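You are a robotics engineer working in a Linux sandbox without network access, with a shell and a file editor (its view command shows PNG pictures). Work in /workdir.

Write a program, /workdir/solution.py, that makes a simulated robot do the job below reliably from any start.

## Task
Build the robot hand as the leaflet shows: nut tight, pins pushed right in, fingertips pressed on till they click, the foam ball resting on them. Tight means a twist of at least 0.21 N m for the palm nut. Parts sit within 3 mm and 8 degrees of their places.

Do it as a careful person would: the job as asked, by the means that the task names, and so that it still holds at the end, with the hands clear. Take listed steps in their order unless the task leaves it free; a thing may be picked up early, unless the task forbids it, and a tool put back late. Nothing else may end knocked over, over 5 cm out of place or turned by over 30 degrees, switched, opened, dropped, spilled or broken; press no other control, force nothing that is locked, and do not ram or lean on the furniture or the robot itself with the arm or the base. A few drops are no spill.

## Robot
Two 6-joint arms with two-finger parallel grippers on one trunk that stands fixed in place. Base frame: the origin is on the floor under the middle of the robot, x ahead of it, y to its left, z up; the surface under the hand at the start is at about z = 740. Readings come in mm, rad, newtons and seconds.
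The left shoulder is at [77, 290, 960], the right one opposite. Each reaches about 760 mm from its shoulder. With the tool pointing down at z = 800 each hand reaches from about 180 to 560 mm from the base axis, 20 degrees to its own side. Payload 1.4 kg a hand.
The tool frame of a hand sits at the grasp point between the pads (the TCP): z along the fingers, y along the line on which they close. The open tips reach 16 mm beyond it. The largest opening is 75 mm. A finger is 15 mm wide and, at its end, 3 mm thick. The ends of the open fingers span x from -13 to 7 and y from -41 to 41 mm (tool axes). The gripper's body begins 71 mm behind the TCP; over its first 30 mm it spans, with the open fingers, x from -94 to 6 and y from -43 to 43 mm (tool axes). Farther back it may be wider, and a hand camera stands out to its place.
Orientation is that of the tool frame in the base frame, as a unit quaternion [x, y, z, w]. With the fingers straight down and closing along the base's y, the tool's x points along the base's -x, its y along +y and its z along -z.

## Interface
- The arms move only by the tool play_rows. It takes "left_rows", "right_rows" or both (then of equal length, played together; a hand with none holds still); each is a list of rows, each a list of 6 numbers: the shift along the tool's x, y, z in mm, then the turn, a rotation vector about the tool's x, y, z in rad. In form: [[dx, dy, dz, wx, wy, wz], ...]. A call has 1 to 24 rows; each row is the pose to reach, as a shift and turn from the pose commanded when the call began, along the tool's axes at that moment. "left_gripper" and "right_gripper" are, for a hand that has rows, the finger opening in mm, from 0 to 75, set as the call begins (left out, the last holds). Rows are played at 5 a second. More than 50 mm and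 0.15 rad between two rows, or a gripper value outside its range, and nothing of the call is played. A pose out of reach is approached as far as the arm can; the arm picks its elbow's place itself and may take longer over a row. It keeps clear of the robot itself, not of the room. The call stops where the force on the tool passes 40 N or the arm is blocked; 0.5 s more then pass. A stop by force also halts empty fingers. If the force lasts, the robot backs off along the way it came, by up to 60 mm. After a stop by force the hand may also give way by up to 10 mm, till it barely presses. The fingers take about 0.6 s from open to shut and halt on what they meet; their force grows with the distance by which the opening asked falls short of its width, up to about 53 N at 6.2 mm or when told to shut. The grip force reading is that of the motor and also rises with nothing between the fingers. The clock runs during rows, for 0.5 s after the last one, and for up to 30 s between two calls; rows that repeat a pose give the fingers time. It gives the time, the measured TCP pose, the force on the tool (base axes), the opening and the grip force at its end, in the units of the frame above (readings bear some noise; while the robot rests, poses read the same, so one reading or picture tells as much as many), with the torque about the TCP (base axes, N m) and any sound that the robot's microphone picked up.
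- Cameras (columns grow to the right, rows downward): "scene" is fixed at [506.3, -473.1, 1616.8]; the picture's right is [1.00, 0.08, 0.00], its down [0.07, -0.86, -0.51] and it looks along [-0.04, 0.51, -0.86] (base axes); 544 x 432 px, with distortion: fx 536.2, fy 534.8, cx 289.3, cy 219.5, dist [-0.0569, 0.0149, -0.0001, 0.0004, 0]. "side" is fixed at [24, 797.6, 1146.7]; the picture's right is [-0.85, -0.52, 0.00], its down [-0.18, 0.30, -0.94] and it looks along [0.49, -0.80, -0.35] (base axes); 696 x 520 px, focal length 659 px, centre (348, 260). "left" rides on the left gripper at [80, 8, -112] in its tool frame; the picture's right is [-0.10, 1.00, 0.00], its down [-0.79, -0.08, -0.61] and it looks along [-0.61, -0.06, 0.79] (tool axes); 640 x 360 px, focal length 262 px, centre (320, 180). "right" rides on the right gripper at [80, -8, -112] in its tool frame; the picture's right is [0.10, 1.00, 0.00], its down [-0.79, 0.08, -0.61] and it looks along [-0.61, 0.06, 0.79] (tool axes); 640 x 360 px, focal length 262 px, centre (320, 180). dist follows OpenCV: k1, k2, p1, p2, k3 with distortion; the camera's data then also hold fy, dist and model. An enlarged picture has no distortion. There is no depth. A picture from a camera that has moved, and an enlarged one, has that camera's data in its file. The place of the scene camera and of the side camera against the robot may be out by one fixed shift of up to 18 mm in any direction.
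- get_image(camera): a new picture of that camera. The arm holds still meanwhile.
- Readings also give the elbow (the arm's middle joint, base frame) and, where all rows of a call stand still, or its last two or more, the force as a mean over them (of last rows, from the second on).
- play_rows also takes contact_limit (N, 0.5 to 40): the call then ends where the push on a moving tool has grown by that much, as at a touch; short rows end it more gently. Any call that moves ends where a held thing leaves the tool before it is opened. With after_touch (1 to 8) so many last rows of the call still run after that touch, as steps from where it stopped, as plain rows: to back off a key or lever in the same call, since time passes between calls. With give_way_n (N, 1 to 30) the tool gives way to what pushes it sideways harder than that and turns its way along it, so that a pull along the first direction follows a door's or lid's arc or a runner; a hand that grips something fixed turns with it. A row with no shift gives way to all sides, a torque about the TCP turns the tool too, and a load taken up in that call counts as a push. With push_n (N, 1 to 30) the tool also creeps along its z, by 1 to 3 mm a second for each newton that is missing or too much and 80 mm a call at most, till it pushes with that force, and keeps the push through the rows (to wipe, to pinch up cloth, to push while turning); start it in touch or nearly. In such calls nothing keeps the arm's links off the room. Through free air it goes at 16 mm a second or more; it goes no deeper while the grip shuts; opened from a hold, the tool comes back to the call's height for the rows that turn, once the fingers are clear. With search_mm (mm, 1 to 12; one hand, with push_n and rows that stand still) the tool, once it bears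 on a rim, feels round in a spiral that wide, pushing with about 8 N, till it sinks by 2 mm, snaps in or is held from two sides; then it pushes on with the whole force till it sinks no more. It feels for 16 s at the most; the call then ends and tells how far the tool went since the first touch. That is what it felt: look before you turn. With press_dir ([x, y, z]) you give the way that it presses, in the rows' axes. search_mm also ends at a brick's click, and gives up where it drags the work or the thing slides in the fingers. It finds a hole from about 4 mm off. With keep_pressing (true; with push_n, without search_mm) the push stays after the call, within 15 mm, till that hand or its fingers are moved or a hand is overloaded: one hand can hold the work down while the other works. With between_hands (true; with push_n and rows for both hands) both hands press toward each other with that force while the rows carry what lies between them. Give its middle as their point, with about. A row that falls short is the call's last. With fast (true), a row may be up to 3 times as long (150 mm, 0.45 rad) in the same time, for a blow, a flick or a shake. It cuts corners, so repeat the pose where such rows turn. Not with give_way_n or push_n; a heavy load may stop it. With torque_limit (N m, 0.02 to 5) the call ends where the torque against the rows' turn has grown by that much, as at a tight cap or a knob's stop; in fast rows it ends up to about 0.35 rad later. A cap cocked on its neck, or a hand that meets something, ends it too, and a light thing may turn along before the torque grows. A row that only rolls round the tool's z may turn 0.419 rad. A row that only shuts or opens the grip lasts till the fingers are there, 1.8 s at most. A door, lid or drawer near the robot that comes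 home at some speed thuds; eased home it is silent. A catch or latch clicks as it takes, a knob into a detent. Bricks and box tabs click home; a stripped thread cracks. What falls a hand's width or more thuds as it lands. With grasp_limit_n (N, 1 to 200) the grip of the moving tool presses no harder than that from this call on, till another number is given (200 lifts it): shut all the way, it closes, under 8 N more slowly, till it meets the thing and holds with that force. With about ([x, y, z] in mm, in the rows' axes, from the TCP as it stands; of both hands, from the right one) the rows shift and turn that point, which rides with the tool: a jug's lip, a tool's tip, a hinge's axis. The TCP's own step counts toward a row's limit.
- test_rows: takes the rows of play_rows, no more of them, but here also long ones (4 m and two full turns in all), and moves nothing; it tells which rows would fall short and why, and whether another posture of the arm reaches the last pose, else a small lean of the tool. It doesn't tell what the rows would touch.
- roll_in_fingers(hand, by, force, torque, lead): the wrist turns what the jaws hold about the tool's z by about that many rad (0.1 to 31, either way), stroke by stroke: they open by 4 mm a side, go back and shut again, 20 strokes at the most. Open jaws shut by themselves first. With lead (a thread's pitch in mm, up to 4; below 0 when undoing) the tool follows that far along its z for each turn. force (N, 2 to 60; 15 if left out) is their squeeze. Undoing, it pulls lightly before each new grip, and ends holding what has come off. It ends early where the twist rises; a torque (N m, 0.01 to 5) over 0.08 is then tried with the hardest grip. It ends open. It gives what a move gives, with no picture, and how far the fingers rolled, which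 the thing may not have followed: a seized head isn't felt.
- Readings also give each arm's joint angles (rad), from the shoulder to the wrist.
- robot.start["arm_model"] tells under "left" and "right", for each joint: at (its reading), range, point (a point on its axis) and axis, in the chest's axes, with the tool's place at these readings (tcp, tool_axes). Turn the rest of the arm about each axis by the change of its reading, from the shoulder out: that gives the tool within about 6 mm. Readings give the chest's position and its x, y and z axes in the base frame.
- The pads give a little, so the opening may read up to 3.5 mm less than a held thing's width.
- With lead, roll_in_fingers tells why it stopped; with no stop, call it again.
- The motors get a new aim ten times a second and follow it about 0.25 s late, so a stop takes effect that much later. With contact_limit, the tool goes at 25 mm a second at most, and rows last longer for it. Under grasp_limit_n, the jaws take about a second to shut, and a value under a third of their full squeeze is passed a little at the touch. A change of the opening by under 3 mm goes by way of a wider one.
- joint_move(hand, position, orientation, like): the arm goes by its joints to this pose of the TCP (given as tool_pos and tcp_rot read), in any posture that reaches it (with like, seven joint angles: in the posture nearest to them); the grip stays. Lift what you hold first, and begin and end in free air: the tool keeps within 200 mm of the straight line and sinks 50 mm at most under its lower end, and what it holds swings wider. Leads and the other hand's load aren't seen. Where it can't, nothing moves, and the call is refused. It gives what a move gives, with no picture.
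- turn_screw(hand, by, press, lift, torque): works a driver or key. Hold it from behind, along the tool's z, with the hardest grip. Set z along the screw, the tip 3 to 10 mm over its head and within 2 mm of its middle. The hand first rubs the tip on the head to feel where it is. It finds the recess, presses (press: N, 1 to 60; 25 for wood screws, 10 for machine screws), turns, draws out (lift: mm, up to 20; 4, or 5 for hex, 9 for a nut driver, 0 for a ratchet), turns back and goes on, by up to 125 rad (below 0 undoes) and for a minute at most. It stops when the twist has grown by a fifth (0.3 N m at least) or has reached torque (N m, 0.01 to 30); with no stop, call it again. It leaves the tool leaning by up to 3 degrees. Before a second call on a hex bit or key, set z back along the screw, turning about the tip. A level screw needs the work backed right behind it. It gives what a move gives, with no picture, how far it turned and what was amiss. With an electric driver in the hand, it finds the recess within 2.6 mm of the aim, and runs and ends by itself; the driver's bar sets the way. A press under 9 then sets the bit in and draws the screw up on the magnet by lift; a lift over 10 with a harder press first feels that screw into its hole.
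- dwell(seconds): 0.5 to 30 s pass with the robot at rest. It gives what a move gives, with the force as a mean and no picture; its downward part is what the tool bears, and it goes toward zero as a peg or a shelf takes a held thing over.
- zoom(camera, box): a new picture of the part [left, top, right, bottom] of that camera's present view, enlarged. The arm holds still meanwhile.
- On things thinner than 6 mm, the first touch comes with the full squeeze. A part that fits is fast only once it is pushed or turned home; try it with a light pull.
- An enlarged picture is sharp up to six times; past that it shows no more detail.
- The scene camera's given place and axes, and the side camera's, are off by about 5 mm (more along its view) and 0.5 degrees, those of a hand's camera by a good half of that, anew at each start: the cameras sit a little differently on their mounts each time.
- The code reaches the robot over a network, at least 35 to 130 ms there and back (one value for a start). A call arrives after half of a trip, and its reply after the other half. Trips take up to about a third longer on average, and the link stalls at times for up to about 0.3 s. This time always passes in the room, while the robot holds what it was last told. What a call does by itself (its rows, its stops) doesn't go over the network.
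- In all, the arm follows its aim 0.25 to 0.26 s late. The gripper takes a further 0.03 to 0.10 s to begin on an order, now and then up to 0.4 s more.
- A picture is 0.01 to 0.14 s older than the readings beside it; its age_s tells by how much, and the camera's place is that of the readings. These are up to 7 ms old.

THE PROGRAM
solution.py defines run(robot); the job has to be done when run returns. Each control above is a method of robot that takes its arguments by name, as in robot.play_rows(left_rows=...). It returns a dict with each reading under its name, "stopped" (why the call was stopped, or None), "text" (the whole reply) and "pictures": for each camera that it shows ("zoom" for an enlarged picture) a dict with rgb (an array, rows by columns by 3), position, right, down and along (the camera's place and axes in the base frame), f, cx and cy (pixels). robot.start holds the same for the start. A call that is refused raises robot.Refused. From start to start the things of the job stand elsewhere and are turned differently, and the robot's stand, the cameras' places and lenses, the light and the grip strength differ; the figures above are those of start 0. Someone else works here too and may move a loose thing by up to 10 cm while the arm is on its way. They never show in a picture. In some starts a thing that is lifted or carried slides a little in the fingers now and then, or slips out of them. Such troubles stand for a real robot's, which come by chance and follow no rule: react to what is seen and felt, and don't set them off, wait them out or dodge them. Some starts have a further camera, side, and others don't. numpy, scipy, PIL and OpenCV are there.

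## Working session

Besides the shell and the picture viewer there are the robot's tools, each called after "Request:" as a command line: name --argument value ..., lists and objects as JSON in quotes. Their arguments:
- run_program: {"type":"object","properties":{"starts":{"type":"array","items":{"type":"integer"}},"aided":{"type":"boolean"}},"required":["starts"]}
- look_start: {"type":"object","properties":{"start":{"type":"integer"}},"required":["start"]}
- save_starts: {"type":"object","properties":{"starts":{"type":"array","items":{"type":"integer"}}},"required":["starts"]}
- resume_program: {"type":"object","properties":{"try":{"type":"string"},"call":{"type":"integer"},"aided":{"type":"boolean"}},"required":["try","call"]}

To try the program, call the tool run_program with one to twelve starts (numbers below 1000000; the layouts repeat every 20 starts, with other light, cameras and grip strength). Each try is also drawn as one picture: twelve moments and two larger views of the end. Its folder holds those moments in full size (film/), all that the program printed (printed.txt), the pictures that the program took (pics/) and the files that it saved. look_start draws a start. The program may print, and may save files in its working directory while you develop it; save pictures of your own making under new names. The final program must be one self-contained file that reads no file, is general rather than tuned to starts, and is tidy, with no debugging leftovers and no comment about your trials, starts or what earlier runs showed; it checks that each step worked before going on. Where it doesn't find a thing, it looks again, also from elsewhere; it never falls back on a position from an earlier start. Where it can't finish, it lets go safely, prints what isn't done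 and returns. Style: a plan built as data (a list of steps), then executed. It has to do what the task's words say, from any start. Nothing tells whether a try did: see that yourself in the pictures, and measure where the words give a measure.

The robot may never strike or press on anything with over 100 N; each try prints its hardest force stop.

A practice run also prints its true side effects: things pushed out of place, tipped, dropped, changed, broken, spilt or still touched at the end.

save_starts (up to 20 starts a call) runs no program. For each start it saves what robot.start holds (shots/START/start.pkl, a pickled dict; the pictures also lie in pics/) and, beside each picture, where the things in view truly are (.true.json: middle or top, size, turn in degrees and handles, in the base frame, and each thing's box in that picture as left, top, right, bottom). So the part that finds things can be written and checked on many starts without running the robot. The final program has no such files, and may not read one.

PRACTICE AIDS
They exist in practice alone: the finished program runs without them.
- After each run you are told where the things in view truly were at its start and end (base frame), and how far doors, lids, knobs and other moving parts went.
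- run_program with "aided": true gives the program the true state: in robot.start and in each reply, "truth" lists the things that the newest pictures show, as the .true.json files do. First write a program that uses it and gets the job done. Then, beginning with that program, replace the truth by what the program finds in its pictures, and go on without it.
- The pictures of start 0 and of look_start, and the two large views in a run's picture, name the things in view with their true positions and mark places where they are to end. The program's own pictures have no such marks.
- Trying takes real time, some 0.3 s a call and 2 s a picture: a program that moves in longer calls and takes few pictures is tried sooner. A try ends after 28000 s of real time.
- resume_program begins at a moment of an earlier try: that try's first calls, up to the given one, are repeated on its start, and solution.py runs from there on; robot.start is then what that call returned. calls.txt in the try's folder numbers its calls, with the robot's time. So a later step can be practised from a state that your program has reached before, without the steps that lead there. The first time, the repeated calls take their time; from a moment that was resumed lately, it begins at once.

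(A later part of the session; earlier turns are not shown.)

```bash
cd /workdir && cat src/i_work.py src/j_plan.py
```

```text
# ---------------------------------------------------------------- getting about and looking

LOOKS = ((0, 0, 0), (0, 85, 0), (30, 50, 25), (40, 0, 0), (30, -50, -25), (0, -85, 0), (-25, 0, 0))
LOOKOUTS = ((330, 100), (330, 400), (550, 400), (550, 100))


def spun(T, centre, axis, degrees):
    return [shift(*centre) @ turn(axis * angle * DEG) @ shift(*-centre) @ T for angle in degrees]


class Scout:
    """Takes the arms through free air, one at a time, and finds things with the cameras."""

    def __init__(self, robot):
        self.robot, self.arms = robot, [Arm(robot, side) for side in ("left", "right")]
        self.bench, self.out = Bench(self.arms), list(self.arms)
        self.scene = camera_pose(robot.start["pictures"]["scene"])

    def travel(self, arm, T, opening=None):
        for other in self.arms:
            if other is not arm:
                self.park(other)
        self.out = [arm]
        self.fly(arm, T, opening)

    def fly(self, arm, T, opening=None):
        shape = gripper(max(arm.width, opening or 0))
        if arm.held:
            shape.add(arm.held.kind.shape, arm.grip.T)
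        arm.sweep(route(arm, T, shape, self.bench.cloud(arm.held)), None if arm.held else opening)
        if arm.held:
            arm.held.T = arm.T @ arm.grip.T

    def park(self, arm):
        if arm in self.out:
            aside = np.sign(arm.chain.foot[1]) * 80 * DEG
            self.fly(arm, standing(*arm.chain.foot, aside, TABLE + 290) @ shift(240) @ turn(-EY * 25 * DEG) @ DOWN)
            self.out.remove(arm)

    def viewpoint(self, arm, centre, distance, pitch=0, roll=0, lean=0):
        """A pose from which the hand's camera sees a point past the jaws, leaning more if it is far."""
        cloud, sight = self.bench.cloud(arm.held), unit((0, -0.34, 1))
        for more in range(14):
            T = turn(EZ * heading(centre[:2] - arm.chain.foot)) @ turn(-EY * (pitch + 4 * more) * DEG)
            T = T @ turn(EX * lean * DEG) @ DOWN @ turn(EZ * roll * DEG)
            T = shift(*centre) @ T @ shift(*-carry(arm.camera, sight * (distance + 8 * more)))
            if arm.slack(T) > 0.03 and room(arm, gripper(75), T, cloud) >= FAR:
                return T
        return None

    def overview(self):
        for arm in self.arms:
            if not arm.held:
                self.park(arm)
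        return View(mosaic(self.robot, "scene", 3), self.scene)

    def glances(self, stations):
        """Wide views from the hands, over each (arm, place) that can be reached."""
        for arm, place in stations:
            T = self.viewpoint(arm, np.r_[place[:2], TABLE], 400 if arm.held else 340)
            if T is not None:
                with suppress(Setback):
                    self.travel(arm, T, 75)
                    view = View(mosaic(self.robot, arm.side, 2), arm.T @ arm.camera)
                    view.colours[shadow(view, jaws(arm.width), arm.T, 2)] = KNOWN
                    yield view

    def search(self, found, near=None):
        """Looks near a place, then from the scene camera, then from all round, till found(view) holds."""
        close = [(arm, near) for arm in self.out if near is not None]
        around = [(arm, (x, y * np.sign(arm.chain.foot[1]))) for arm in [a for a in self.arms if a.held] or self.arms
                  for x, y in LOOKOUTS]
        return any(map(found, self.glances(close))) or found(self.overview()) or any(map(found, self.glances(around)))

    def muster(self, kinds, near=None):
        """Makes sure that the places of all parts of these kinds are known."""
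        if any(map(self.bench.missing, kinds)) and not self.search(lambda v: self.bench.discover(v, kinds, True), near):
            raise Setback("not to be found: " + ", ".join(k.name for k in kinds if self.bench.missing(k)))

    def calibrate(self, arm):
        """Learns an arm's errors by looking at the wrist base from several sides."""
        base = self.bench.base
        arm.earlier, arm.sightings = arm.sightings or arm.earlier, []
        for distance, look in product((230, 300), LOOKS):
            known = len(arm.sightings + arm.earlier)
            T = self.viewpoint(arm, base.centre, distance + 50 * (known < 2), *look)
            if T is None or distance > 230 and len(arm.sightings) > 5:
                continue
            with suppress(Setback):
                self.travel(arm, T, 75)
                reach = (60, 40, 25)[min(known, 2)]
                view = arm.look(base.centre, 60 + reach)
                eye = view.T[:3, 3]
                for seen in slide(view, BASE.shape, [base.T], reach=reach, grain=2):
                    T = shift(*eye) @ swing(base.centre - eye, carry(seen, BASE.middle) - eye) @ shift(*-eye) @ base.T
                    fit = Fit(T, doubt(T, T, 15, 6))
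                    fit = self.bench.measure(arm, view, [base], fit, 10, spun(T, T[:3, 3], T[:3, 2], (0, 4, -4, 8, -8)))
                    for _ in range(2):
                        fit = self.bench.measure(arm, view, [base], Fit(fit.T, doubt(T, T, 15, 6)))
                    if fit.score > GOOD:
                        arm.learn(base.T @ inv(fit.T) @ arm.T)
        if len(arm.sightings) < 3:
            arm.sightings = []
            self.search(self.bench.rediscover)
            raise Setback(f"the {arm.side} hand does not see the wrist base")

    def locate(self, arm, reach):
        """Measures what is built, from where the hand is; if it has gone, seeks it. Gives the view."""
        bench, (centre, radius) = self.bench, self.bench.extent()
        view = arm.look(centre, radius + reach)
        level = standing(*centre[:2], heading(bench.base.T[:3, 0]))
        prior = Fit(level, doubt(level, shift(*centre), (reach / 2, reach / 2, 2), (0.5, 0.5, reach / 3)))
        guesses = spun(level, centre, EZ, np.linspace(-reach / 2, reach / 2, 5))
        fit = bench.measure(arm, view, bench.body, prior, reach, guesses)
        if fit.count > 25 and fit.score < GOOD - 0.05:
            raise Astray("the hand that is being built is not where it was", bench.base)
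        bench.move(bench.base, fit.T)
        return view

    def sight(self, arm, part, known=None):
        """Measures a loose part where it rests, afresh or adding to an earlier fit."""
        level = shift(*part.centre)
        view = arm.look(part.centre, part.kind.radius + (6 if known else 22))
        if known:
            fit = self.bench.measure(arm, view, [part], Fit(part.T, known.doubt + doubt(part.T, level, 0.5, 0.3)), 4)
        else:
            prior = Fit(part.T, doubt(part.T, level, (15, 15, 3), (1, 1, 10)))
            fit = self.bench.measure(arm, view, [part], prior, 22, spun(part.T, part.centre, EZ, (0, 5, -5)))
        if fit.score < GOOD:
            raise Astray(f"the {part.kind.name} is not where it was", part)
        part.T = fit.T
        return fit

    def inspect(self, arm, part, home):
        """Looks from where it shows best how far a part that was built in stands from home."""
        bench, kind = self.bench, part.kind
        centre, radius = bench.extent()

        def telling(T):
            view = View(arm.lens, T @ arm.camera)
            screens = [*bench.screens(view, part.centre, kind.radius, part), Shape().add(jaws(75), T)]
            return np.sum(Trace(view, kind.shape, home, screens).slopes(home)[:, 2] ** 2)

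        poses = [self.viewpoint(arm, centre, 140 + 1.3 * radius, *look) for look in LOOKS]
        for T in sorted((T for T in poses if T is not None), key=telling)[:-4:-1]:
            self.travel(arm, T, 75)
            seat, part.built = inv(bench.base.T) @ home, False
            try:
                view = self.locate(arm, 20)
            finally:
                part.T = home = bench.base.T @ seat
                part.built = True
            starts = [home @ shift(z=height) for height in np.arange(0, kind.depth + 3, 2)]
            fits = [bench.measure(arm, view, [part], Fit(T, doubt(T, T, (0.4, 0.4, 1.5), 1))) for T in starts]
            fit = max(fits, key=lambda f: f.score)
            if fit.score > GOOD:
                part.T = fit.T
                return (inv(home) @ fit.T)[2, 3]
        return np.inf


# ---------------------------------------------------------------- handling parts

HOVER = 65.0
THREAD, PITCH, TIGHT = 8.0, 1.25, 0.3


def nearest_like(kind, T, near):
    """Of the poses of a part that look like T, the one that is turned least from near."""
    spin = heading((inv(T) @ near)[:3, 0])
    return T @ turn(EZ * (spin if kind.fold >= 6 else spin - wrap(spin, 2 * np.pi / kind.fold)))


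class Handler(Scout):
    """Picks parts up, puts them down and puts them in their seats."""

    def __init__(self, robot):
        super().__init__(robot)
        self.way, self.shunned = None, []

    def ways(self, options):
        return [way for way in product(self.arms, options) if way not in self.shunned]

    def source(self, part, options=None):
        return Site(self.ways(options or part.kind.grasps), part.T @ part.kind.turns, EZ * HOVER, self.bench.cloud(part))

    def stops(self, part):
        """Poses in which a part could be put down nearby, each with its like poses."""
        kind, places = part.kind, self.bench.free_places(part.kind.radius + 22, part)
        places = places[np.argsort(np.linalg.norm(places - (part.centre + self.bench.base.centre)[:2] / 2, axis=1))[:70]]
        if not len(places):
            raise Setback(f"no room to put the {kind.name} down")
        return np.array([T @ kind.turns for place in places for T in kind.resting(kind.rests[0], place, 30 * DEG)])

    def reach_for(self, part, hold):
        """Brings the open jaws round a part, measuring it on the way down."""
        arm, grasp = self.way = hold.arm, hold.grasp
        tool, fit = inv(part.T) @ hold.T @ grasp.tool, None
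        self.travel(arm, shift(z=HOVER) @ part.T @ tool, hold.opening)
        arm.retreat, arm.clear = arm.goal, hold.opening
        for height in (18, 0):
            if part.built and part.kind is not BASE:
                self.locate(arm, 6)
            else:
                fit = self.sight(arm, part, fit)
            arm.settle(shift(z=height) @ part.T @ tool, 3 if height else 1.2)
        arm.retreat = shift(z=HOVER) @ arm.goal
        return tool

    def pick(self, part, hold):
        arm, tool = hold.arm, self.reach_for(part, hold)
        arm.set_jaws(0, part.kind.squeeze)
        if abs(arm.width + 1 - hold.grasp.width) > 3.5:
            raise Setback(f"the jaws missed the {part.kind.name}")
        grip = inv(arm.T) @ part.T
        pinch = carry(grip @ tool, (0, 0, 9))
        grip = shift(pinch[0], 0, pinch[2]) @ swing((grip @ tool)[:3, 1], EY) @ shift(*-pinch) @ grip
        start = arm.T[2, 3]
        arm.glide(shift(z=16) @ arm.goal, 6, load=wrench(EZ * part.kind.weight))
        if arm.T[2, 3] < start + 6:
            raise Setback(f"the {part.kind.name} does not come up")
        arm.held, arm.grip = part, Fit(grip, doubt(grip, shift(z=9), (0.7, 0.4, 0.7), 0.5))
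        arm.back_off()

    def put_down(self, hold):
        arm = hold.arm
        self.travel(arm, shift(z=HOVER) @ hold.T @ inv(arm.grip.T))
        self.check_grip(arm)
        tool, arm.retreat, arm.clear = hold.T @ inv(arm.grip.T), arm.goal, hold.opening
        arm.settle(shift(z=8) @ tool, 2)
        arm.glide(shift(z=-3) @ tool, 2.5, load=NO_LOAD)
        arm.held.T, arm.held = shift(*(arm.T - tool)[:2, 3]) @ hold.T, None
        arm.back_off()

    def put_aside(self, part):
        """Moves a part, held or lying, to a free place."""
        poses, cloud = self.stops(part).reshape(-1, 4, 4), self.bench.cloud(part)
        in_hand = [(arm, Grasp(inv(arm.grip.T), arm.width + 1, 0)) for arm in self.arms if arm.held is part]
        if in_hand:
            take, leave = None, Site(in_hand, poses, EZ * HOVER, cloud).best(0)
        else:
            _, take, leave = transfer(self.source(part), Site(self.ways(part.kind.grasps), poses, EZ * HOVER, cloud))
        if not leave:
            raise Setback(f"no way to put the {part.kind.name} aside")
        if take:
            self.pick(part, take)
        self.put_down(leave)

    def fetch(self, part, target):
        """Picks a part up in a grasp that suits target(), if need be by way of a stop on the table."""
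        for _ in range(4):
            source, seat = self.source(part), target(part)
            cost, take, leave = transfer(source, seat)
            if cost > 1.5 and part.kind is not FINGER:
                stops = self.stops(part)
                detour, first, stop = relay(source, seat, stops)
                if detour + 0.8 < cost:
                    self.pick(part, first)
                    self.put_down(stop)
                    continue
            if take:
                self.pick(part, take)
                return leave
        self.shunned = []
        raise Setback(f"no grasp takes the {part.kind.name} to its place")

    def check_grip(self, arm):
        """Measures how the part sits between the jaws; it may have slid or turned there."""
        part = arm.held
        part.T = arm.T @ arm.grip.T
        view = arm.look(part.centre, part.kind.radius + 8)
        for shifts, turns, reach in ((0.5, 1.5, 2.5), (5, 15, 12)):
            prior = Fit(part.T, arm.grip.doubt + doubt(arm.grip.T, shift(z=9), (shifts, 0.2, shifts), (0.5, turns, 0.5)))
            guesses = spun(part.T, carry(arm.T, 9 * EZ), arm.T[:3, 1], range(-24, 25, 6))
            fit = self.bench.measure(arm, view, [part], prior, reach, guesses)
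            if reach < 3 or fit.score > best.score + 0.06:
                best = fit
        if best.score < GOOD - 0.1:
            raise Setback(f"the {part.kind.name} does not sit right in the jaws")
        part.T, arm.grip = best.T, Fit(inv(arm.T) @ best.T, best.doubt)

    def aim(self, arm, host, seat):
        """Measures the held part and its seat from close by; gives the part's pose at home."""
        self.check_grip(arm)
        part = arm.held
        mouth = carry(host.T @ seat @ shift(z=part.kind.depth / 2), part.kind.middle * (part.kind is not FINGER))
        view = arm.look(mouth, min(part.kind.radius + 25, 50))
        prior = Fit(host.T, doubt(host.T, shift(*mouth), 0.7, 0.3))
        if host.kind is FINGER:
            prior.doubt += doubt(host.T, host.T @ shift(z=14), 0.2, (0.7, 1, 0.5))
        group = [host, *(p for p in self.bench.body if p is not host and host.kind is not FINGER)]
        fit = self.bench.measure(arm, view, group, prior)
        return nearest_like(part.kind, (fit.T if fit.score > GOOD - 0.05 else host.T) @ seat, part.T)

    def insert(self, hold, host, seat, pushes):
        """Brings the held part before its seat and pushes it in gently; gives the tool's pose at home."""
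        arm, kind = hold.arm, hold.arm.held.kind
        self.travel(arm, hold.T @ shift(z=kind.depth + 30) @ inv(arm.grip.T))
        arm.retreat, arm.clear = arm.goal, hold.opening
        for nudge in (0, 0, 1.5, -1.5):
            self.check_grip(arm)
            self.locate(arm, 6)
            home = nearest_like(kind, host.T @ seat, arm.held.T)
            arm.settle(home @ shift(z=kind.depth + 13) @ inv(arm.grip.T), 1.5, 8)
            home = self.aim(arm, host, seat)
            out = home[:3, 2]
            tool = shift(*nudge * np.cross(arm.T[:3, 1], out)) @ home @ inv(arm.grip.T)
            arm.settle(shift(*out * (kind.depth + 4)) @ tool, 0.8, 4)
            arm.glide(tool, 2, load=NO_LOAD)
            for push in pushes:
                arm.glide(tool, rows=3, load=wrench(-out * push))
                if (arm.T - tool)[:3, 3] @ out < kind.caught:
                    return tool
            arm.glide(shift(*out * (kind.depth + 20)) @ tool, 6, load=wrench(EZ * kind.weight))
        self.shunned.append(self.way)
        raise Setback(f"the {kind.name} does not go in")

    def screw(self, arm, nut, height):
        """Turns the nut down, stroke by stroke, till it takes a twist of TIGHT more than running free."""
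        axis, tool = shift(*nut.T[:3, 3]), shift(z=-height) @ arm.goal

        def at(angle, rise):
            return shift(z=rise) @ axis @ turn(EZ * angle) @ inv(axis) @ tool

        def twist():
            return arm.reply[f"{arm.side}_torque"][2]

        def end(way, angle=0.0):
            while arm.slack(at(angle + way, 4)) > 0.08 and room(arm, gripper(36), at(angle + way, 0), cloud) > 12:
                angle += way
            return angle

        cloud, idle = self.bench.cloud(*self.bench.built), []
        first, last = end(8 * DEG), end(-8 * DEG)
        for _ in range(int(1.6 * THREAD / PITCH * 2 * np.pi / max(first - last, 1)) + 2):
            middle = (first + last) / 2
            angle = heading((arm.T @ inv(at(middle, 0)))[:3, 0]) + middle
            arm.follow([at(a, height + 0.5) for a in np.linspace(angle, first, int(abs(first - angle) / 0.14) + 2)])
            arm.settle(arm.goal, 1.5)
            arm.set_jaws(0)
            stroke = np.linspace(first, last, int((first - last) / 0.14) + 2)
            heights = np.maximum(height - (first - stroke) * PITCH / (2 * np.pi), 0)
            arm.follow([at(a, h) for a, h in zip(stroke, heights)], wrench(-EZ * 2), torque_limit=0.2)
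            height, free = heights[-1], np.median(idle or [0.05])
            if arm.reply["stopped"] or twist() > free + 0.1:
                for _ in range(12):
                    if twist() > free + TIGHT:
                        return
                    further = axis @ turn(-EZ * 3 * DEG) @ inv(axis) @ arm.goal
                    if arm.slack(further) > 0.02:
                        arm.follow([further] * 2)
            else:
                idle.append(twist())
            arm.follow([arm.T], NO_LOAD)
            arm.set_jaws(36)
        raise Setback("the nut does not get tight")


# ---------------------------------------------------------------- where to build

ROUND = [turn(EZ * k * THIRD) for k in range(3)]
CUP, DECK, PALM, CRADLE = shift(23, 0, 30), shift(z=72), shift(z=7.2), shift(z=102)
SOCKET, EYELET = shift(53, 0, 7.2), shift(53, -14.5, 21) @ QUARTER @ FLAT


def site_costs(handler, places, yaws):
    """How awkward the job is with the wrist base at each place and yaw, and which parts are in the way there."""
    bench, arms = handler.bench, handler.arms
    decks = np.array([standing(*place, yaw) @ DECK for place in places for yaw in yaws])
    hand = np.vstack([PLATE.skin, *(carry(third @ SOCKET, FINGER.skin) for third in ROUND)])
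    hull = gripper(40).skin(16)

    def seating(options, seat, out):
        cramped = [gripper(g.width + 9).distance(carry(inv(seat @ g.tool), hand)).min() < 2 for g in options]
        homes = np.array([decks @ third @ seat for third in ROUND])
        table = efforts(list(product(arms, options)), homes, homes[..., :3, :3] @ out)
        return np.where(np.tile(cramped, len(arms))[:, None, None], np.inf, table)

    def picking(part):
        radius, height = (72, 115) if part.kind in (MOTOR, PLATE, NUT) else (84, 200)
        source = handler.source(part)
        table = np.full((len(source.ways), len(places)), np.inf)
        for way, k in np.argwhere(source.efforts < 1):
            if k % 3 == 0 or part.kind.fold < 24:
                points = carry(source.poses[k] @ source.ways[way][1].tool, hull)
                clear = cdist(places, points[points[:, 2] < TABLE + height, :2]).min(1) > radius
                table[way, clear] = np.minimum(table[way, clear], max(source.efforts[way, k], source.cost(way)))
        table[:, cdist(places, carry(part.T, part.kind.skin)[:, :2]).min(1) < 76] = np.inf
        return table

    sockets = seating(FINGER.grasps, SOCKET, 54 * EZ)
    fingers = np.array([(np.repeat(picking(f), len(yaws), 1)[:, None] + sockets).min(0) for f in bench.sort(FINGER)])
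    costs = np.min([fingers[order, range(3)].sum(0) for order in permutations(range(3))], axis=0)
    costs += seating(PIN.grasps, EYELET, 58 * EZ).min(0).sum(0)
    costs += np.minimum(seating(CLAMPS, EYELET, HOVER * EX).min(0), 3).sum(0) / 2
    strokes = efforts([(arm, NUT.grasps[0]) for arm in arms], decks[::len(yaws), None] @ PALM @ NUT.turns, (HOVER + 10) * EZ)
    sweep = np.isfinite(strokes).sum(2).max(0)
    blocked = {p: np.isinf(picking(p).min(0)) for p in bench.parts if p.kind not in (BASE, FINGER)}
    extra = np.where(sweep > 8, 0.15 * np.maximum(15 - sweep, 0), np.inf) + 0.2 * sum(blocked.values())
    return costs.reshape(len(places), -1) + extra[:, None], blocked


# ---------------------------------------------------------------- the job

@dataclass(eq=False)
class Step:
    """An action of the Builder. Most concern a named part of a kind, which has its seat on a named host."""
    text: str
    action: callable
    name: str = None
    kind: Kind = None
    host: str = None
    seat: np.ndarray = None
    pushes: tuple = (2.0, 4.0)


class Builder(Handler):
    ATTEMPTS = 7

    def __init__(self, robot, plan):
        super().__init__(robot)
        self.todo, self.named = list(plan), {}

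    def home(self, step):
        return self.named[step.host].T @ step.seat

    def wake(self, step):
        for arm in self.arms:
            arm.find_camera()
        view = self.overview()
        fit = find(view, BASE, BASE.rests, height=12)
        if fit.score > FOUND:
            self.scene = view.T = shift(z=TABLE - fit.T[2, 3]) @ view.T
        self.bench.discover(view, KINDS)
        self.bench.chart(view)

    def take_bearings(self, step):
        self.muster([BASE])
        base = self.named[BASE.name] = self.bench.base
        base.T = standing(*base.centre[:2], heading(base.T[:3, 0]))
        for arm in sorted(self.arms, key=lambda a: a not in self.out):
            self.calibrate(arm)

    def count_parts(self, step):
        self.muster(KINDS)

    def set_base(self, step):
        """Stands the wrist base where both arms can work all round it, and clears that place first."""
        self.muster(KINDS)
        bench, base = self.bench, self.bench.base
        places = GRID[::7, ::7][bench.margin[::7, ::7] > 78]
        places = np.vstack([base.T[:2, 3], places[(places[:, 0] > 300) & (np.linalg.norm(places, axis=1) < 600)]])
        yaws = heading(base.T[:3, 0]) + np.arange(0, THIRD, 10 * DEG)
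        costs, blocked = site_costs(self, places, yaws)
        costs += 0.001 * np.linalg.norm(places - places[0], axis=1)[:, None]
        costs[0, 0] -= 0.4
        place, yaw = np.unravel_index(costs.argmin(), costs.shape)
        site, fixtures = standing(*places[place], yaws[yaw]), bench.fixtures
        bench.fixtures = np.vstack([fixtures, balls(carry(site, Shape().round((82, 0), (82, 190)).skin(12)), 2)])
        try:
            for part in (p for p in blocked if blocked[p][place]):
                self.put_aside(part)
        finally:
            bench.fixtures = fixtures
        if place or yaw:
            self.put_down(self.fetch(base, lambda _: Site(self.ways(BASE.grasps), site @ BASE.turns, EZ * HOVER, bench.cloud(base))))

    def target(self, step, part):
        home, kind = self.home(step), step.kind
        return Site(self.ways(kind.grasps), home @ kind.turns, home[:3, 2] * (kind.depth + 30), self.bench.cloud(part))

    def choose(self, step):
        """The loose part for a step that leaves good ones for the like steps to come."""
        self.muster([step.kind])
        parts = self.bench.sort(step.kind)
        steps = [s for s in self.todo if s.kind is step.kind and s.action is step.action]
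        costs = np.array([[transfer(source, self.target(s, part))[0] for s in steps]
                          for part, source in zip(parts, map(self.source, parts))])
        costs = np.minimum(costs, 9) * np.r_[1.01, np.ones(len(steps) - 1)]
        return parts[min(permutations(range(len(parts))), key=lambda order: costs[order, range(len(steps))].sum())[0]]

    def mount(self, step):
        """Puts a part in its seat, and looks whether it is there."""
        if step.name not in self.named:
            part = self.choose(step)
            hold = self.fetch(part, partial(self.target, step))
            arm, tool = hold.arm, self.insert(hold, self.named[step.host], step.seat, step.pushes)
            part.T, part.built, arm.held, self.named[step.name] = arm.T @ arm.grip.T, True, None, part
            if step.kind is TIP:
                self.click(arm, tool)
            arm.back_off()
        if self.offset(step) > step.kind.caught + 1:
            self.named.pop(step.name).built = False
            raise Setback(f"the {step.name} is not in its seat")

    def offset(self, step):
        part = self.named[step.name]
        return self.inspect((self.out or self.arms)[0], part, nearest_like(part.kind, self.home(step), part.T))

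    def click(self, arm, tool):
        for push in range(6, 31, 3):
            arm.glide(tool, rows=2, load=wrench(-EZ * push))
            if "click" in arm.reply["text"]:
                return

    def tighten(self, step):
        nut = self.named[step.name]
        source = self.source(nut, NUT.grasps[:1])
        ways = [way for way in range(len(source.ways)) if source.best(way)]
        if not ways:
            raise Setback("no hand gets at the nut")
        hold = source.best(max(ways, key=lambda way: np.isfinite(source.efforts[way]).sum()))
        self.reach_for(nut, replace(hold, opening=36))
        self.screw(hold.arm, nut, max((inv(self.home(step)) @ nut.T)[2, 3], 0))
        hold.arm.retreat = shift(z=HOVER - 15) @ hold.arm.T
        hold.arm.back_off()
        if self.offset(step) > 1.5:
            raise Setback("the nut is not down on the plate")

    def clamp(self, step):
        """Squeezes a pin right in, with one jaw on its head and one behind its socket."""
        pin = self.named[step.name]
        site = Site(self.ways(CLAMPS), self.home(step)[None], EZ * HOVER, self.bench.cloud(pin))
        hold = site.best(min(range(len(site.ways)), key=site.cost))
        if hold:
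            self.reach_for(pin, replace(hold, opening=75))
            hold.arm.set_jaws(0, 25)
            hold.arm.back_off()
        if self.offset(step) > 1.2:
            raise Setback(f"the {step.name} is not right in")

    def withdraw(self, step):
        for arm in self.arms:
            self.park(arm)

    def recover(self, setback):
        """Gets the hands clear and empty, and looks for what has gone astray."""
        for arm in self.arms:
            if arm.held and arm.width < 4:
                setback, arm.held = Astray("dropped", arm.held), None
                setback.part.T = arm.T
            arm.back_off()
        if isinstance(setback, Astray) and setback.part.built:
            self.search(self.bench.rediscover, setback.part.centre)
        elif isinstance(setback, Astray):
            self.bench.parts.remove(setback.part)
            self.muster([setback.part.kind], setback.part.centre)
        for arm in self.arms:
            if arm.held:
                self.put_aside(arm.held)

    def work(self):
        """Does the steps in turn, each again after a setback; gives the last setback if one cannot be done."""
        setback, attempts = None, 0
        while self.todo and attempts < self.ATTEMPTS:
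            try:
                if setback:
                    self.recover(setback)
                self.todo[0].action(self, self.todo[0])
                self.todo, self.shunned, setback, attempts = self.todo[1:], [], None, 0
            except (Setback, self.robot.Refused) as error:
                print(f"{self.todo[0].text}: {error}")
                setback, attempts = error, attempts + 1
        return setback


def make_plan():
    def mounting(name, kind, host, seat, **more):
        return Step(f"put the {name} on the {host}", Builder.mount, name, kind, host, seat, **more)

    thirds = list(zip(("first", "second", "third"), ROUND))
    nut = mounting(NUT.name, NUT, PLATE.name, PALM)
    pins = [mounting(f"{nth} pin", PIN, PLATE.name, third @ EYELET, pushes=(1.0, 2.5)) for nth, third in thirds]
    return [
        Step("look over the table", Builder.wake),
        Step("take the arms' bearings", Builder.take_bearings),
        Step("count the parts", Builder.count_parts),
        Step("stand the wrist base within reach", Builder.set_base),
        Step("take the arms' bearings there", Builder.take_bearings),
        *(mounting(f"{nth} motor", MOTOR, BASE.name, third @ CUP) for nth, third in thirds),
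        mounting(PLATE.name, PLATE, BASE.name, DECK),
        nut,
        replace(nut, text="tighten the palm nut", action=Builder.tighten),
        *(mounting(f"{nth} finger", FINGER, PLATE.name, third @ SOCKET) for nth, third in thirds),
        *(s for pin in pins for s in (pin, replace(pin, text=f"push the {pin.name} right in", action=Builder.clamp))),
        *(mounting(f"{nth} fingertip", TIP, f"{nth} finger", PEG) for nth, _ in thirds),
        mounting(BALL.name, BALL, PLATE.name, CRADLE, pushes=(0.7,)),
        Step("take the hands away", Builder.withdraw),
    ]


def run(robot):
    builder = Builder(robot, make_plan())
    setback = builder.work()
    if builder.todo:
        for action in (builder.recover, builder.withdraw):
            with suppress(Setback, robot.Refused):
                action(setback)
        print("Not done: " + "; ".join(step.text for step in builder.todo))
    else:
        print("The hand is built.")
```

```bash
cd /workdir && cat tools/dev.py tools/devlib.py tools/feas.py tools/t_find.py tools/col.py tools/model_fit.py tools/mont.py solution.py; ls runs shots/0 shots/0/pics v | head -120
```

```text
"""development helpers: exec'd after devlib in the same namespace"""
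import pickle,time,os
from PIL import Image
np.set_printoptions(suppress=True,linewidth=200,precision=1)
def truth_parts(truth):
    out=[]
    for t in truth:
        c=t['centre']; n=t['name']; y=t['yaw']*DEG
        if 'base' in n: out.append(Part(BASE,standing(*c[:2],y+90*DEG)))
        elif 'plate' in n: out.append(Part(PLATE,standing(*c[:2],y+90*DEG)@shift(-11.3)))
        elif 'motor' in n: out.append(Part(MOTOR,standing(*c[:2])))
        elif 'nut' in n: out.append(Part(NUT,standing(*c[:2])))
        elif 'robot finger' in n: out.append(Part(FINGER,standing(*c[:2],y,795.4)@turn(-EY*2*DEG)@shift(8.6,0,-47.5)))
        elif 'pin' in n: out.append(Part(PIN,standing(*c[:2],y+90*DEG)@shift(-6)@PIN.rests[0]))
        elif 'fingertip' in n: out.append(Part(TIP,standing(*c[:2])))
        elif 'ball' in n: out.append(Part(BALL,standing(*c[:2])))
    return out
def rd(T):
    r=to_row(T); r[3:]/=DEG; return r
def overlay(view,shape,T,screens,up=1.5):
    im=cv2.resize(view.rgb,None,fx=up,fy=up,interpolation=cv2.INTER_CUBIC)
    tr=Trace(view,shape,T,screens,most=700)
    if len(tr.points):
        tr.seek(4); m,t=tr.misses(T,max(1,0.3*view.scale(T[:3,3])))
        for p,tt in zip(tr.pixels,t): cv2.circle(im,tuple(np.round(((p+.5)*up-.5)*16).astype(int).tolist()),12,(0,255,0) if tt>.3 else (255,0,255),-1,cv2.LINE_AA,4)
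    return im
FITS=[0]; LOGF=[None]
def dlog(*a):
    if LOGF[0] is None: LOGF[0]=open('dev.txt','w',buffering=1)
    print(*a,file=LOGF[0])
_measure=Bench.measure
def measure(self,arm,view,part,prior,*a,**k):
    f=_measure(self,arm,view,part,prior,*a,**k); FITS[0]+=1
    guests=[p for p in self.parts if p.host is part]; shape=Shape().add(part.kind.shape)
    for g in guests: shape.add(g.kind.shape,g.seat)
    scr=self.screens(view,carry(f.T,part.kind.middle),part.kind.radius,part,*guests)+[Shape().add(jaws(arm.width),arm.T)]
    os.makedirs('fit',exist_ok=True); im=overlay(view,shape,f.T,scr); cv2.putText(im,f'{FITS[0]} {f.score:.2f}',(5,25),0,.8,(255,255,0),2); Image.fromarray(im).save(f'fit/{FITS[0]:03d}.jpg',quality=90)
    d=carry(f.T,part.kind.middle)-carry(prior.T,part.kind.middle)
    dlog(f'  fit {FITS[0]} t={arm.reply["clock"]:.0f} {arm.side[0]} {part.kind.name}{"*" if part is arm.held else ""} s={f.score:.2f} n={f.count} d={d} r={rd(f.T@inv(prior.T))[3:]} z={f.T[2,3]-TABLE:.1f} tilt={f.T[:2,2]/DEG}')
    return f
Bench.measure=measure
import copyreg
KINDS_BY_NAME={k.name:k for k in (BASE,MOTOR,PLATE,NUT,FINGER,PIN,TIP,BALL)}
def _kind(n): return KINDS_BY_NAME[n]
copyreg.pickle(Kind,lambda k:(_kind,(k.name,)))
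def _none(): return None
class Counting:
    def __init__(s,robot,n=0): s.r=robot; s.n=n; s.start=robot.start; s.Refused=robot.Refused; s.truth=None
    def __reduce__(s): return (_none,())
    def __getattr__(s,name):
        f=getattr(s.r,name)
        def call(**k):
            s.n+=1; r=f(**k); s.truth=r.get('truth',s.truth)
            extra={a:b for a,b in r.items() if not a.startswith(('left_','right_','chest')) and a not in('stopped','text','clock','pictures','truth','taken') and 'joints allow' not in a and 'of its own' not in a}
            if extra or r.get('stopped'): dlog('   call',s.n,name,r.get('stopped'),extra)
            return r
        return call
def save(w,tag):
    pickle.dump((w,w.robot.n),open(f'state_{w.robot.n}.pkl','wb')); dlog('=== saved',tag,w.robot.n)
def load(robot,path):
    w,n=pickle.load(open('/workdir/runs/'+path,'rb')); w.robot=Counting(robot,n)
    for a in w.arms: a.robot=w.robot
    return w
import glob,os
os.environ.setdefault('OMP_NUM_THREADS','1')
for _f in sorted(glob.glob('/workdir/src/[a-y]_*.py'))+['/workdir/tools/dev.py']:
    exec(compile(open(_f).read(),_f,'exec'))
import sys; sys.path.insert(0,'/workdir/tools')
from devlib import *
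class Rb:
    def __init__(s,k): s.start=pickle.load(open(f'/workdir/shots/{k}/start.pkl','rb'))
import json,glob
def truth(k):
    seen={}
    for f in glob.glob(f'/workdir/shots/{k}/pics/*.true.json'):
        d=json.load(open(f)); d=d if isinstance(d,list) else d.get('things',d)
        for t in d:
            c=t.get('centre',t.get('middle')); t['centre']=c; t['yaw']=t.get('yaw',t.get('turn')); seen[t['name'],tuple(c)]=t
    return sorted(seen.values(),key=lambda t:'base' not in t['name'])
def table(arms,kind,poses,out):
    return np.array([[np.where(np.minimum(a.slack(poses@g.tool),a.slack(poses@shift(z=out)@g.tool))>0.05,g.cost,np.inf) for g in kind.grasps] for a in arms]).reshape(-1,*poses.shape[:-2])
if __name__=='__main__':
  G=np.array([(x,y,a) for x in range(240,520,20) for y in range(-200,300,20) for a in range(0,120,10)]); C=np.array([standing(x,y,a*DEG) for x,y,a in G])
  S=np.array([turn(EZ*k*THIRD)@shift(53,0,79) for k in range(3)]); w=Worker(Rb(0))
  tf=table(w.arms,FINGER,C[:,None]@S,40); tn=table(w.arms,NUT,C[:,None]@np.array([shift(z=79)@t for t in NUT.turns]),30)[[0,8]]; nut=(np.isfinite(tn).sum(-1)>=12).any(0)
  for k in range(20):
    ps=truth_parts(truth(k)); fs=np.array([p.T for p in ps if p.kind is FINGER]); pk=table(w.arms,FINGER,fs,40)
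    m=np.maximum(pk[:,None,:,None],tf[:,:,None,:]).min(0)
    import itertools
    c=np.min([m[:,[0,1,2],list(p)].sum(1) for p in itertools.permutations(range(3))],0); c[~nut]=np.inf
    d=np.min([np.linalg.norm(G[:,:2]-p.centre[:2],axis=1)-p.kind.radius for p in ps[1:]],0); ok=np.isfinite(c)
    i=np.argmin(np.where(d>75,c,np.inf)+1e-4*np.linalg.norm(G[:,:2]-ps[0].T[:2,3],axis=1))
    print(k,len(ps),'base',ps[0].T[:2,3],'lean L',np.sqrt(pk[:16].min(0))/DEG,'R',np.sqrt(pk[16:].min(0))/DEG,'ok',ok.sum(),'free',(ok&(d>75)).sum(),G[i],round(c[i],2))
from col import *
ims=[]
for k in STARTS:
    for tag,v,e in views(k,(0,)):
        t0=time.time(); tr=truth_parts(truth(k%20)); scr=[]; out=[]; items=[]
        v.T[2,3]-=find(v,BASE,BASE.rests,height=15).T[2,3]-TABLE
        for kind,n in((BASE,1),(PLATE,1),(FINGER,3),(BALL,1),(MOTOR,3),(NUT,1),(PIN,3),(TIP,3)):
            o=[]
            for i in range(n+1):
                f=find(v,kind,kind.rests[:1],scr)
                if i==n: o.append(f'({f.score:.2f})'); break
                p=min((p for p in tr if p.kind is kind),key=lambda p:np.linalg.norm(p.centre-carry(f.T,kind.middle))); d=carry(f.T,kind.middle)-p.centre
                if kind is BASE: d0=d
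                a=gap(nearest_like(kind,f.T,p.T),p.T)[1]/DEG; e=np.linalg.norm(d-d0)
                o.append(f'{f.score:.2f}'[1:]+(f'!{e:.0f}/{a:.0f}' if e>8 or a>5 else '')); v.colours[shadow(v,kind.shape,f.T,1)]=KNOWN; scr.append(Shape().add(kind.shape,f.T)); items.append((kind.shape,f.T))
            out.append(kind.name.split()[-1]+' '+' '.join(o))
        print(k,d0[:2],round(time.time()-t0),'|'.join(out))
from model_fit import *
def views(k,only=None):
    d=f'/workdir/runs/013_start{k}'
    if not os.path.exists(d+'/sv.pkl'):
        p=loadpic(d+'/pics/000_scene'); t=loadpic(sorted(glob.glob(d+'/pics/*zoom.json'))[7][:-5]); t.update({a:3*p[a] for a in('f','cx','cy')},rgb=np.array(Image.open(d+'/sv_0.png'))); yield 'scene',View(t),{}; return
    for i,e in enumerate(pickle.load(open(d+'/sv.pkl','rb'))):
        if only is None or i in only: yield e['tag'],View({**e['pic'],'rgb':np.array(Image.open(f'{d}/sv_{i}.png'))},e['T']),e
STARTS=[20,21,22,23,25,26,27,28,30,31]
if __name__=='__main__':
    H={}
    for k in STARTS:
        for tag,v,e in views(k,(0,2,5)):
            lg=np.log(cv2.GaussianBlur(v.rgb.astype(np.float32),(0,0),1)+6); f=np.dstack([lg[...,0]-lg[...,1],lg[...,2]-lg[...,1],lg.mean(2)])
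            g=(f[...,0]+f[...,1]<-0.25)&(f[...,0]<-0.08)&(f[...,1]<0.1); t=np.median(f[g],0); print(k,tag,t.round(2).tolist(),end='; ')
            f-=t; H.setdefault('table',[]).append(f[g][::200])
            for p in truth_parts(truth(k%20)):
                if not v.holds(v.project(p.centre),20): continue
                st=slide(v,p.kind.shape,[p.T],(),25,1,level=True)
                if not st: continue
                fit=refine([(v,())],p.kind.shape,Fit(p.T,doubt(p.T,p.T,15,2)),st[0])
                if fit.score<.55: continue
                m=np.zeros(v.rgb.shape[:2],np.uint8)
                for _,pts in p.kind.shape.solids: cv2.fillConvexPoly(m,cv2.convexHull(np.int32(v.project(carry(fit.T,pts)).round())),1)
                x=f[cv2.erode(m,None,iterations=2)>0]; H.setdefault(p.kind.name,[]).append(x[np.random.randint(len(x),size=500)])
    ims=[]
    for n,xs in H.items():
        x=np.vstack(xs); h=np.histogram2d(x[:,1],x[:,0],150,[[-1.5,1.5],[-1.2,1.8]])[0]; im=cv2.resize(np.uint8(255*np.log1p(h)/np.log1p(h.max())),None,fx=3,fy=3); im=np.dstack([im]*3).copy()
        for a in np.arange(-1,1.6,.5):
            u=int((a+1.2)*150); w=int((a+1.5)*150); cv2.line(im,(u,0),(u,450),(255,0,0) if a==0 else(0,90,0)); cv2.line(im,(0,w),(450,w),(255,0,0) if a==0 else(0,90,0))
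        cv2.putText(im,f'{n} {len(xs)} L{np.percentile(x[:,2],[10,50,90])}',(5,20),0,.55,(255,255,0)); ims.append(Image.fromarray(im))
    mont(ims,'v/a.png',3)
import sys,pickle,json,glob; sys.path.insert(0,'/workdir/tools')
import devlib
from feas import *
from mont import mont
def loadpic(path):
    p=json.load(open(path+'.json')); p={k:(np.array(v) if isinstance(v,list) else v) for k,v in p.items()}; p['rgb']=np.array(Image.open(path+'.png').convert('RGB')); return p
def run_views(run):
    """calibrated hand views of a run: (call, arm, path, camera pose)"""
    w,_=pickle.load(open(sorted(glob.glob(f'/workdir/runs/{run}/state_*.pkl'))[0],'rb')); out=[]
    times=[float(l.split()[1]) for l in open(f'/workdir/runs/{run}/calls.txt') if 'zoom' in l]
    fits=[(float(l.split()[2][2:]),l.split()[3]) for l in open(f'/workdir/runs/{run}/dev.txt') if l.startswith('  fit')]
    for n,(f,t) in enumerate(zip(sorted(glob.glob(f'/workdir/runs/{run}/pics/*_zoom.json')),times)):
        if n<6: continue
        p=json.load(open(f)); C=camera_pose(p)
        arm=w.arms[min(fits,key=lambda x:abs(x[0]-t))[1]=='r']; arm.read=C@inv(from_row(np.median(arm.mounts[:9],axis=0)))
        out.append((n,arm,f[:-5],arm.T@arm.camera))
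    return w,out
def draw(view,items,up=2,crop=True,screens=(),most=2000):
    im=cv2.resize(view.rgb,None,fx=up,fy=up,interpolation=cv2.INTER_CUBIC); allp=[]
    for shape,T in items:
        tr=Trace(view,shape,T,screens,most=most)
        if len(tr.points)==0: continue
        tr.seek(4); m,t=tr.misses(T,max(1,0.3*view.scale(T[:3,3])))
        for p,tt in zip(tr.pixels,t):
            cv2.circle(im,tuple(np.round(((p+.5)*up-.5)*16).astype(int).tolist()),14,(0,255,0) if tt>.3 else (255,0,255),-1,cv2.LINE_AA,4)
        allp.append(tr.pixels)
    if crop and allp:
        a=np.vstack(allp)*up; lo=np.maximum(a.min(0)-20,0).astype(int); hi=(a.max(0)+20).astype(int); im=im[lo[1]:hi[1],lo[0]:hi[0]]
    return Image.fromarray(im)
def bundle(make,P,obs,free,iters=4,reach=2.5,sig=1.0):
    """obs: list of [view,T,prior Fit,screens]"""
    orig=devlib.spread
    for it in range(iters):
        rec=[]
        def r1(l): a=orig(l); rec.append(a); return a
        devlib.spread=r1; sh=make(**P); alt=[]
        for k in free:
            q=iter(rec); devlib.spread=lambda l:next(q); alt.append(make(**{**P,k:P[k]+0.01}))
        devlib.spread=orig
        H=np.eye(len(free))/sig**2; g=np.zeros(len(free)); sc=[]; upd=[]
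        rr=reach*(1 if it<iters/3 else .5 if it<2*iters/3 else .3)
        for o in obs:
            v,T,prior,scr=o; W=np.linalg.inv(prior.doubt)
            tr=Trace(v,sh,T,scr,most=900); s=v.scale(T[:3,3]); tr.seek(max(3,rr*s)); blur=max(1,rr*s*.4); m,t=tr.misses(T,blur); J=tr.slopes(T); eye=carry(inv(T),v.T[:3,3]); sc.append(t.mean())
            K=[]; n0=len(sh.outline(eye)[0])
            for a in alt:
                pts=a.outline(eye)[0]
                K.append(((pts[tr.kept]-tr.points)*J[:,:3]).sum(1)/0.01 if len(pts)==n0 else np.zeros(len(m)))
            K=np.array(K).T; w=(t/(blur*1.2)**2)[:,None]
            A=J.T@(J*w)+W; B=J.T@(K*w); Ai=np.linalg.inv(A); b=J.T@(m*w[:,0])+W@to_row(inv(T)@prior.T)
            H+=K.T@(K*w)-B.T@Ai@B; g+=K.T@(m*w[:,0])-B.T@Ai@b; upd.append((Ai,B,b))
        d=np.linalg.solve(H,g)
        for k,x in zip(free,d): P[k]+=x
        for o,(Ai,B,b) in zip(obs,upd): o[1]=o[1]@from_row(Ai@(b-B@d))
    sd=np.sqrt(np.diag(np.linalg.inv(H)))
    print(' '.join(f'{k}={P[k]:.2f}({s:.2f})' for k,s in zip(free,sd))); print('score',np.mean(sc).round(3),len(sc))
    return make(**P)
def collect(kind,least=0.55,scale=1.5,runs=(4,9,14,16),count=60,zs=1.0):
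    obs=[]
    for k in runs:
        w,vs=run_views(f'012_start{k}'); b=Bench(); b.parts=truth_parts(truth(k))
        for n,arm,path,C in vs:
            p=json.load(open(path+'.json')); v=None
            for part in b.parts:
                if part.kind is not kind: continue
                x,y,d=carry(inv(C),part.centre)
                if d<50 or d>300 or p['f']/d<scale or not(0<p['cx']+p['f']*x/d<640 and 0<p['cy']+p['f']*y/d<360): continue
                v=v or View(loadpic(path),C); scr=b.screens(v,part.centre,kind.radius,part)+[Shape().add(jaws(o),C@inv(arm.camera)) for o in (15,36)]
                prior=Fit(part.T,doubt(part.T,shift(*part.centre),(3,3,zs),(.7,.7,3)))
                st=slide(v,kind.shape,[part.T],scr,8,.7,level=True)
                if not st: continue
                f=refine([(v,scr)],kind.shape,prior,st[0])
                if f.score>least and f.count>count: obs.append([v,f.T,prior,scr])
    return obs
import sys
from PIL import Image
def mont(files,out,cols=2,scale=1.0):
    ims=[f if isinstance(f,Image.Image) else Image.open(f).convert('RGB') for f in files]
    if scale!=1: ims=[i.resize((int(i.width*scale),int(i.height*scale)),Image.LANCZOS) for i in ims]
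    w=max(i.width for i in ims);h=max(i.height for i in ims)
    rows=(len(ims)+cols-1)//cols
    M=Image.new('RGB',(w*cols,h*rows))
    for k,i in enumerate(ims): M.paste(i,((k%cols)*w,(k//cols)*h))
    M.save(out)
if __name__=='__main__':
    mont(sys.argv[4:],sys.argv[1],int(sys.argv[2]),float(sys.argv[3]))
import sys; sys.path.insert(0,'/workdir/tools')
from put import *
def run(robot):
    w=Worker(robot); L,R=w.arms; w.park(R); w.travel(L,standing(380,150,-.4,930)@DOWN); rng=np.random.default_rng(0); out=[]
    while len(out)<450:
        p=rng.uniform((150,-250,750),(340,520,1050)); T=standing(*p[:2],heading(p[:2]-L.chain.foot),p[2])@turn(-EY*rng.uniform(-20,45)*DEG)@turn(EX*rng.uniform(-30,30)*DEG)@DOWN@turn(EZ*rng.uniform(-115,115)*DEG)
        if L.chain.slack(L.chain.inverse(T))<0.05: continue
        r=robot.test_rows(left_rows=[to_row(inv(L.sent)@T).tolist()]); out.append((T,r['text']))
    pickle.dump(out,open('t.pkl','wb'))
runs:
002_start0
003_start0
004_start14
004_start16
004_start18
004_start4
005_start14
005_start4
006_start14
006_start4
007_start14
007_start4
008_start14
008_start4
009_start14
009_start4
010_start4
011_start4
012_start14
012_start16
012_start4
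012_start9
013_start20
013_start21
013_start22
013_start23
013_start25
013_start26
013_start27
013_start28
013_start30
013_start31
014_start27

shots/0:
pics
start.pkl

shots/0/pics:
000_left.json
000_left.png
000_left.true.json
000_right.json
000_right.png
000_right.true.json
000_scene.json
000_scene.png
000_scene.true.json
000_side.json
000_side.png
000_side.true.json

v:
a.png
b.png
c.png
```

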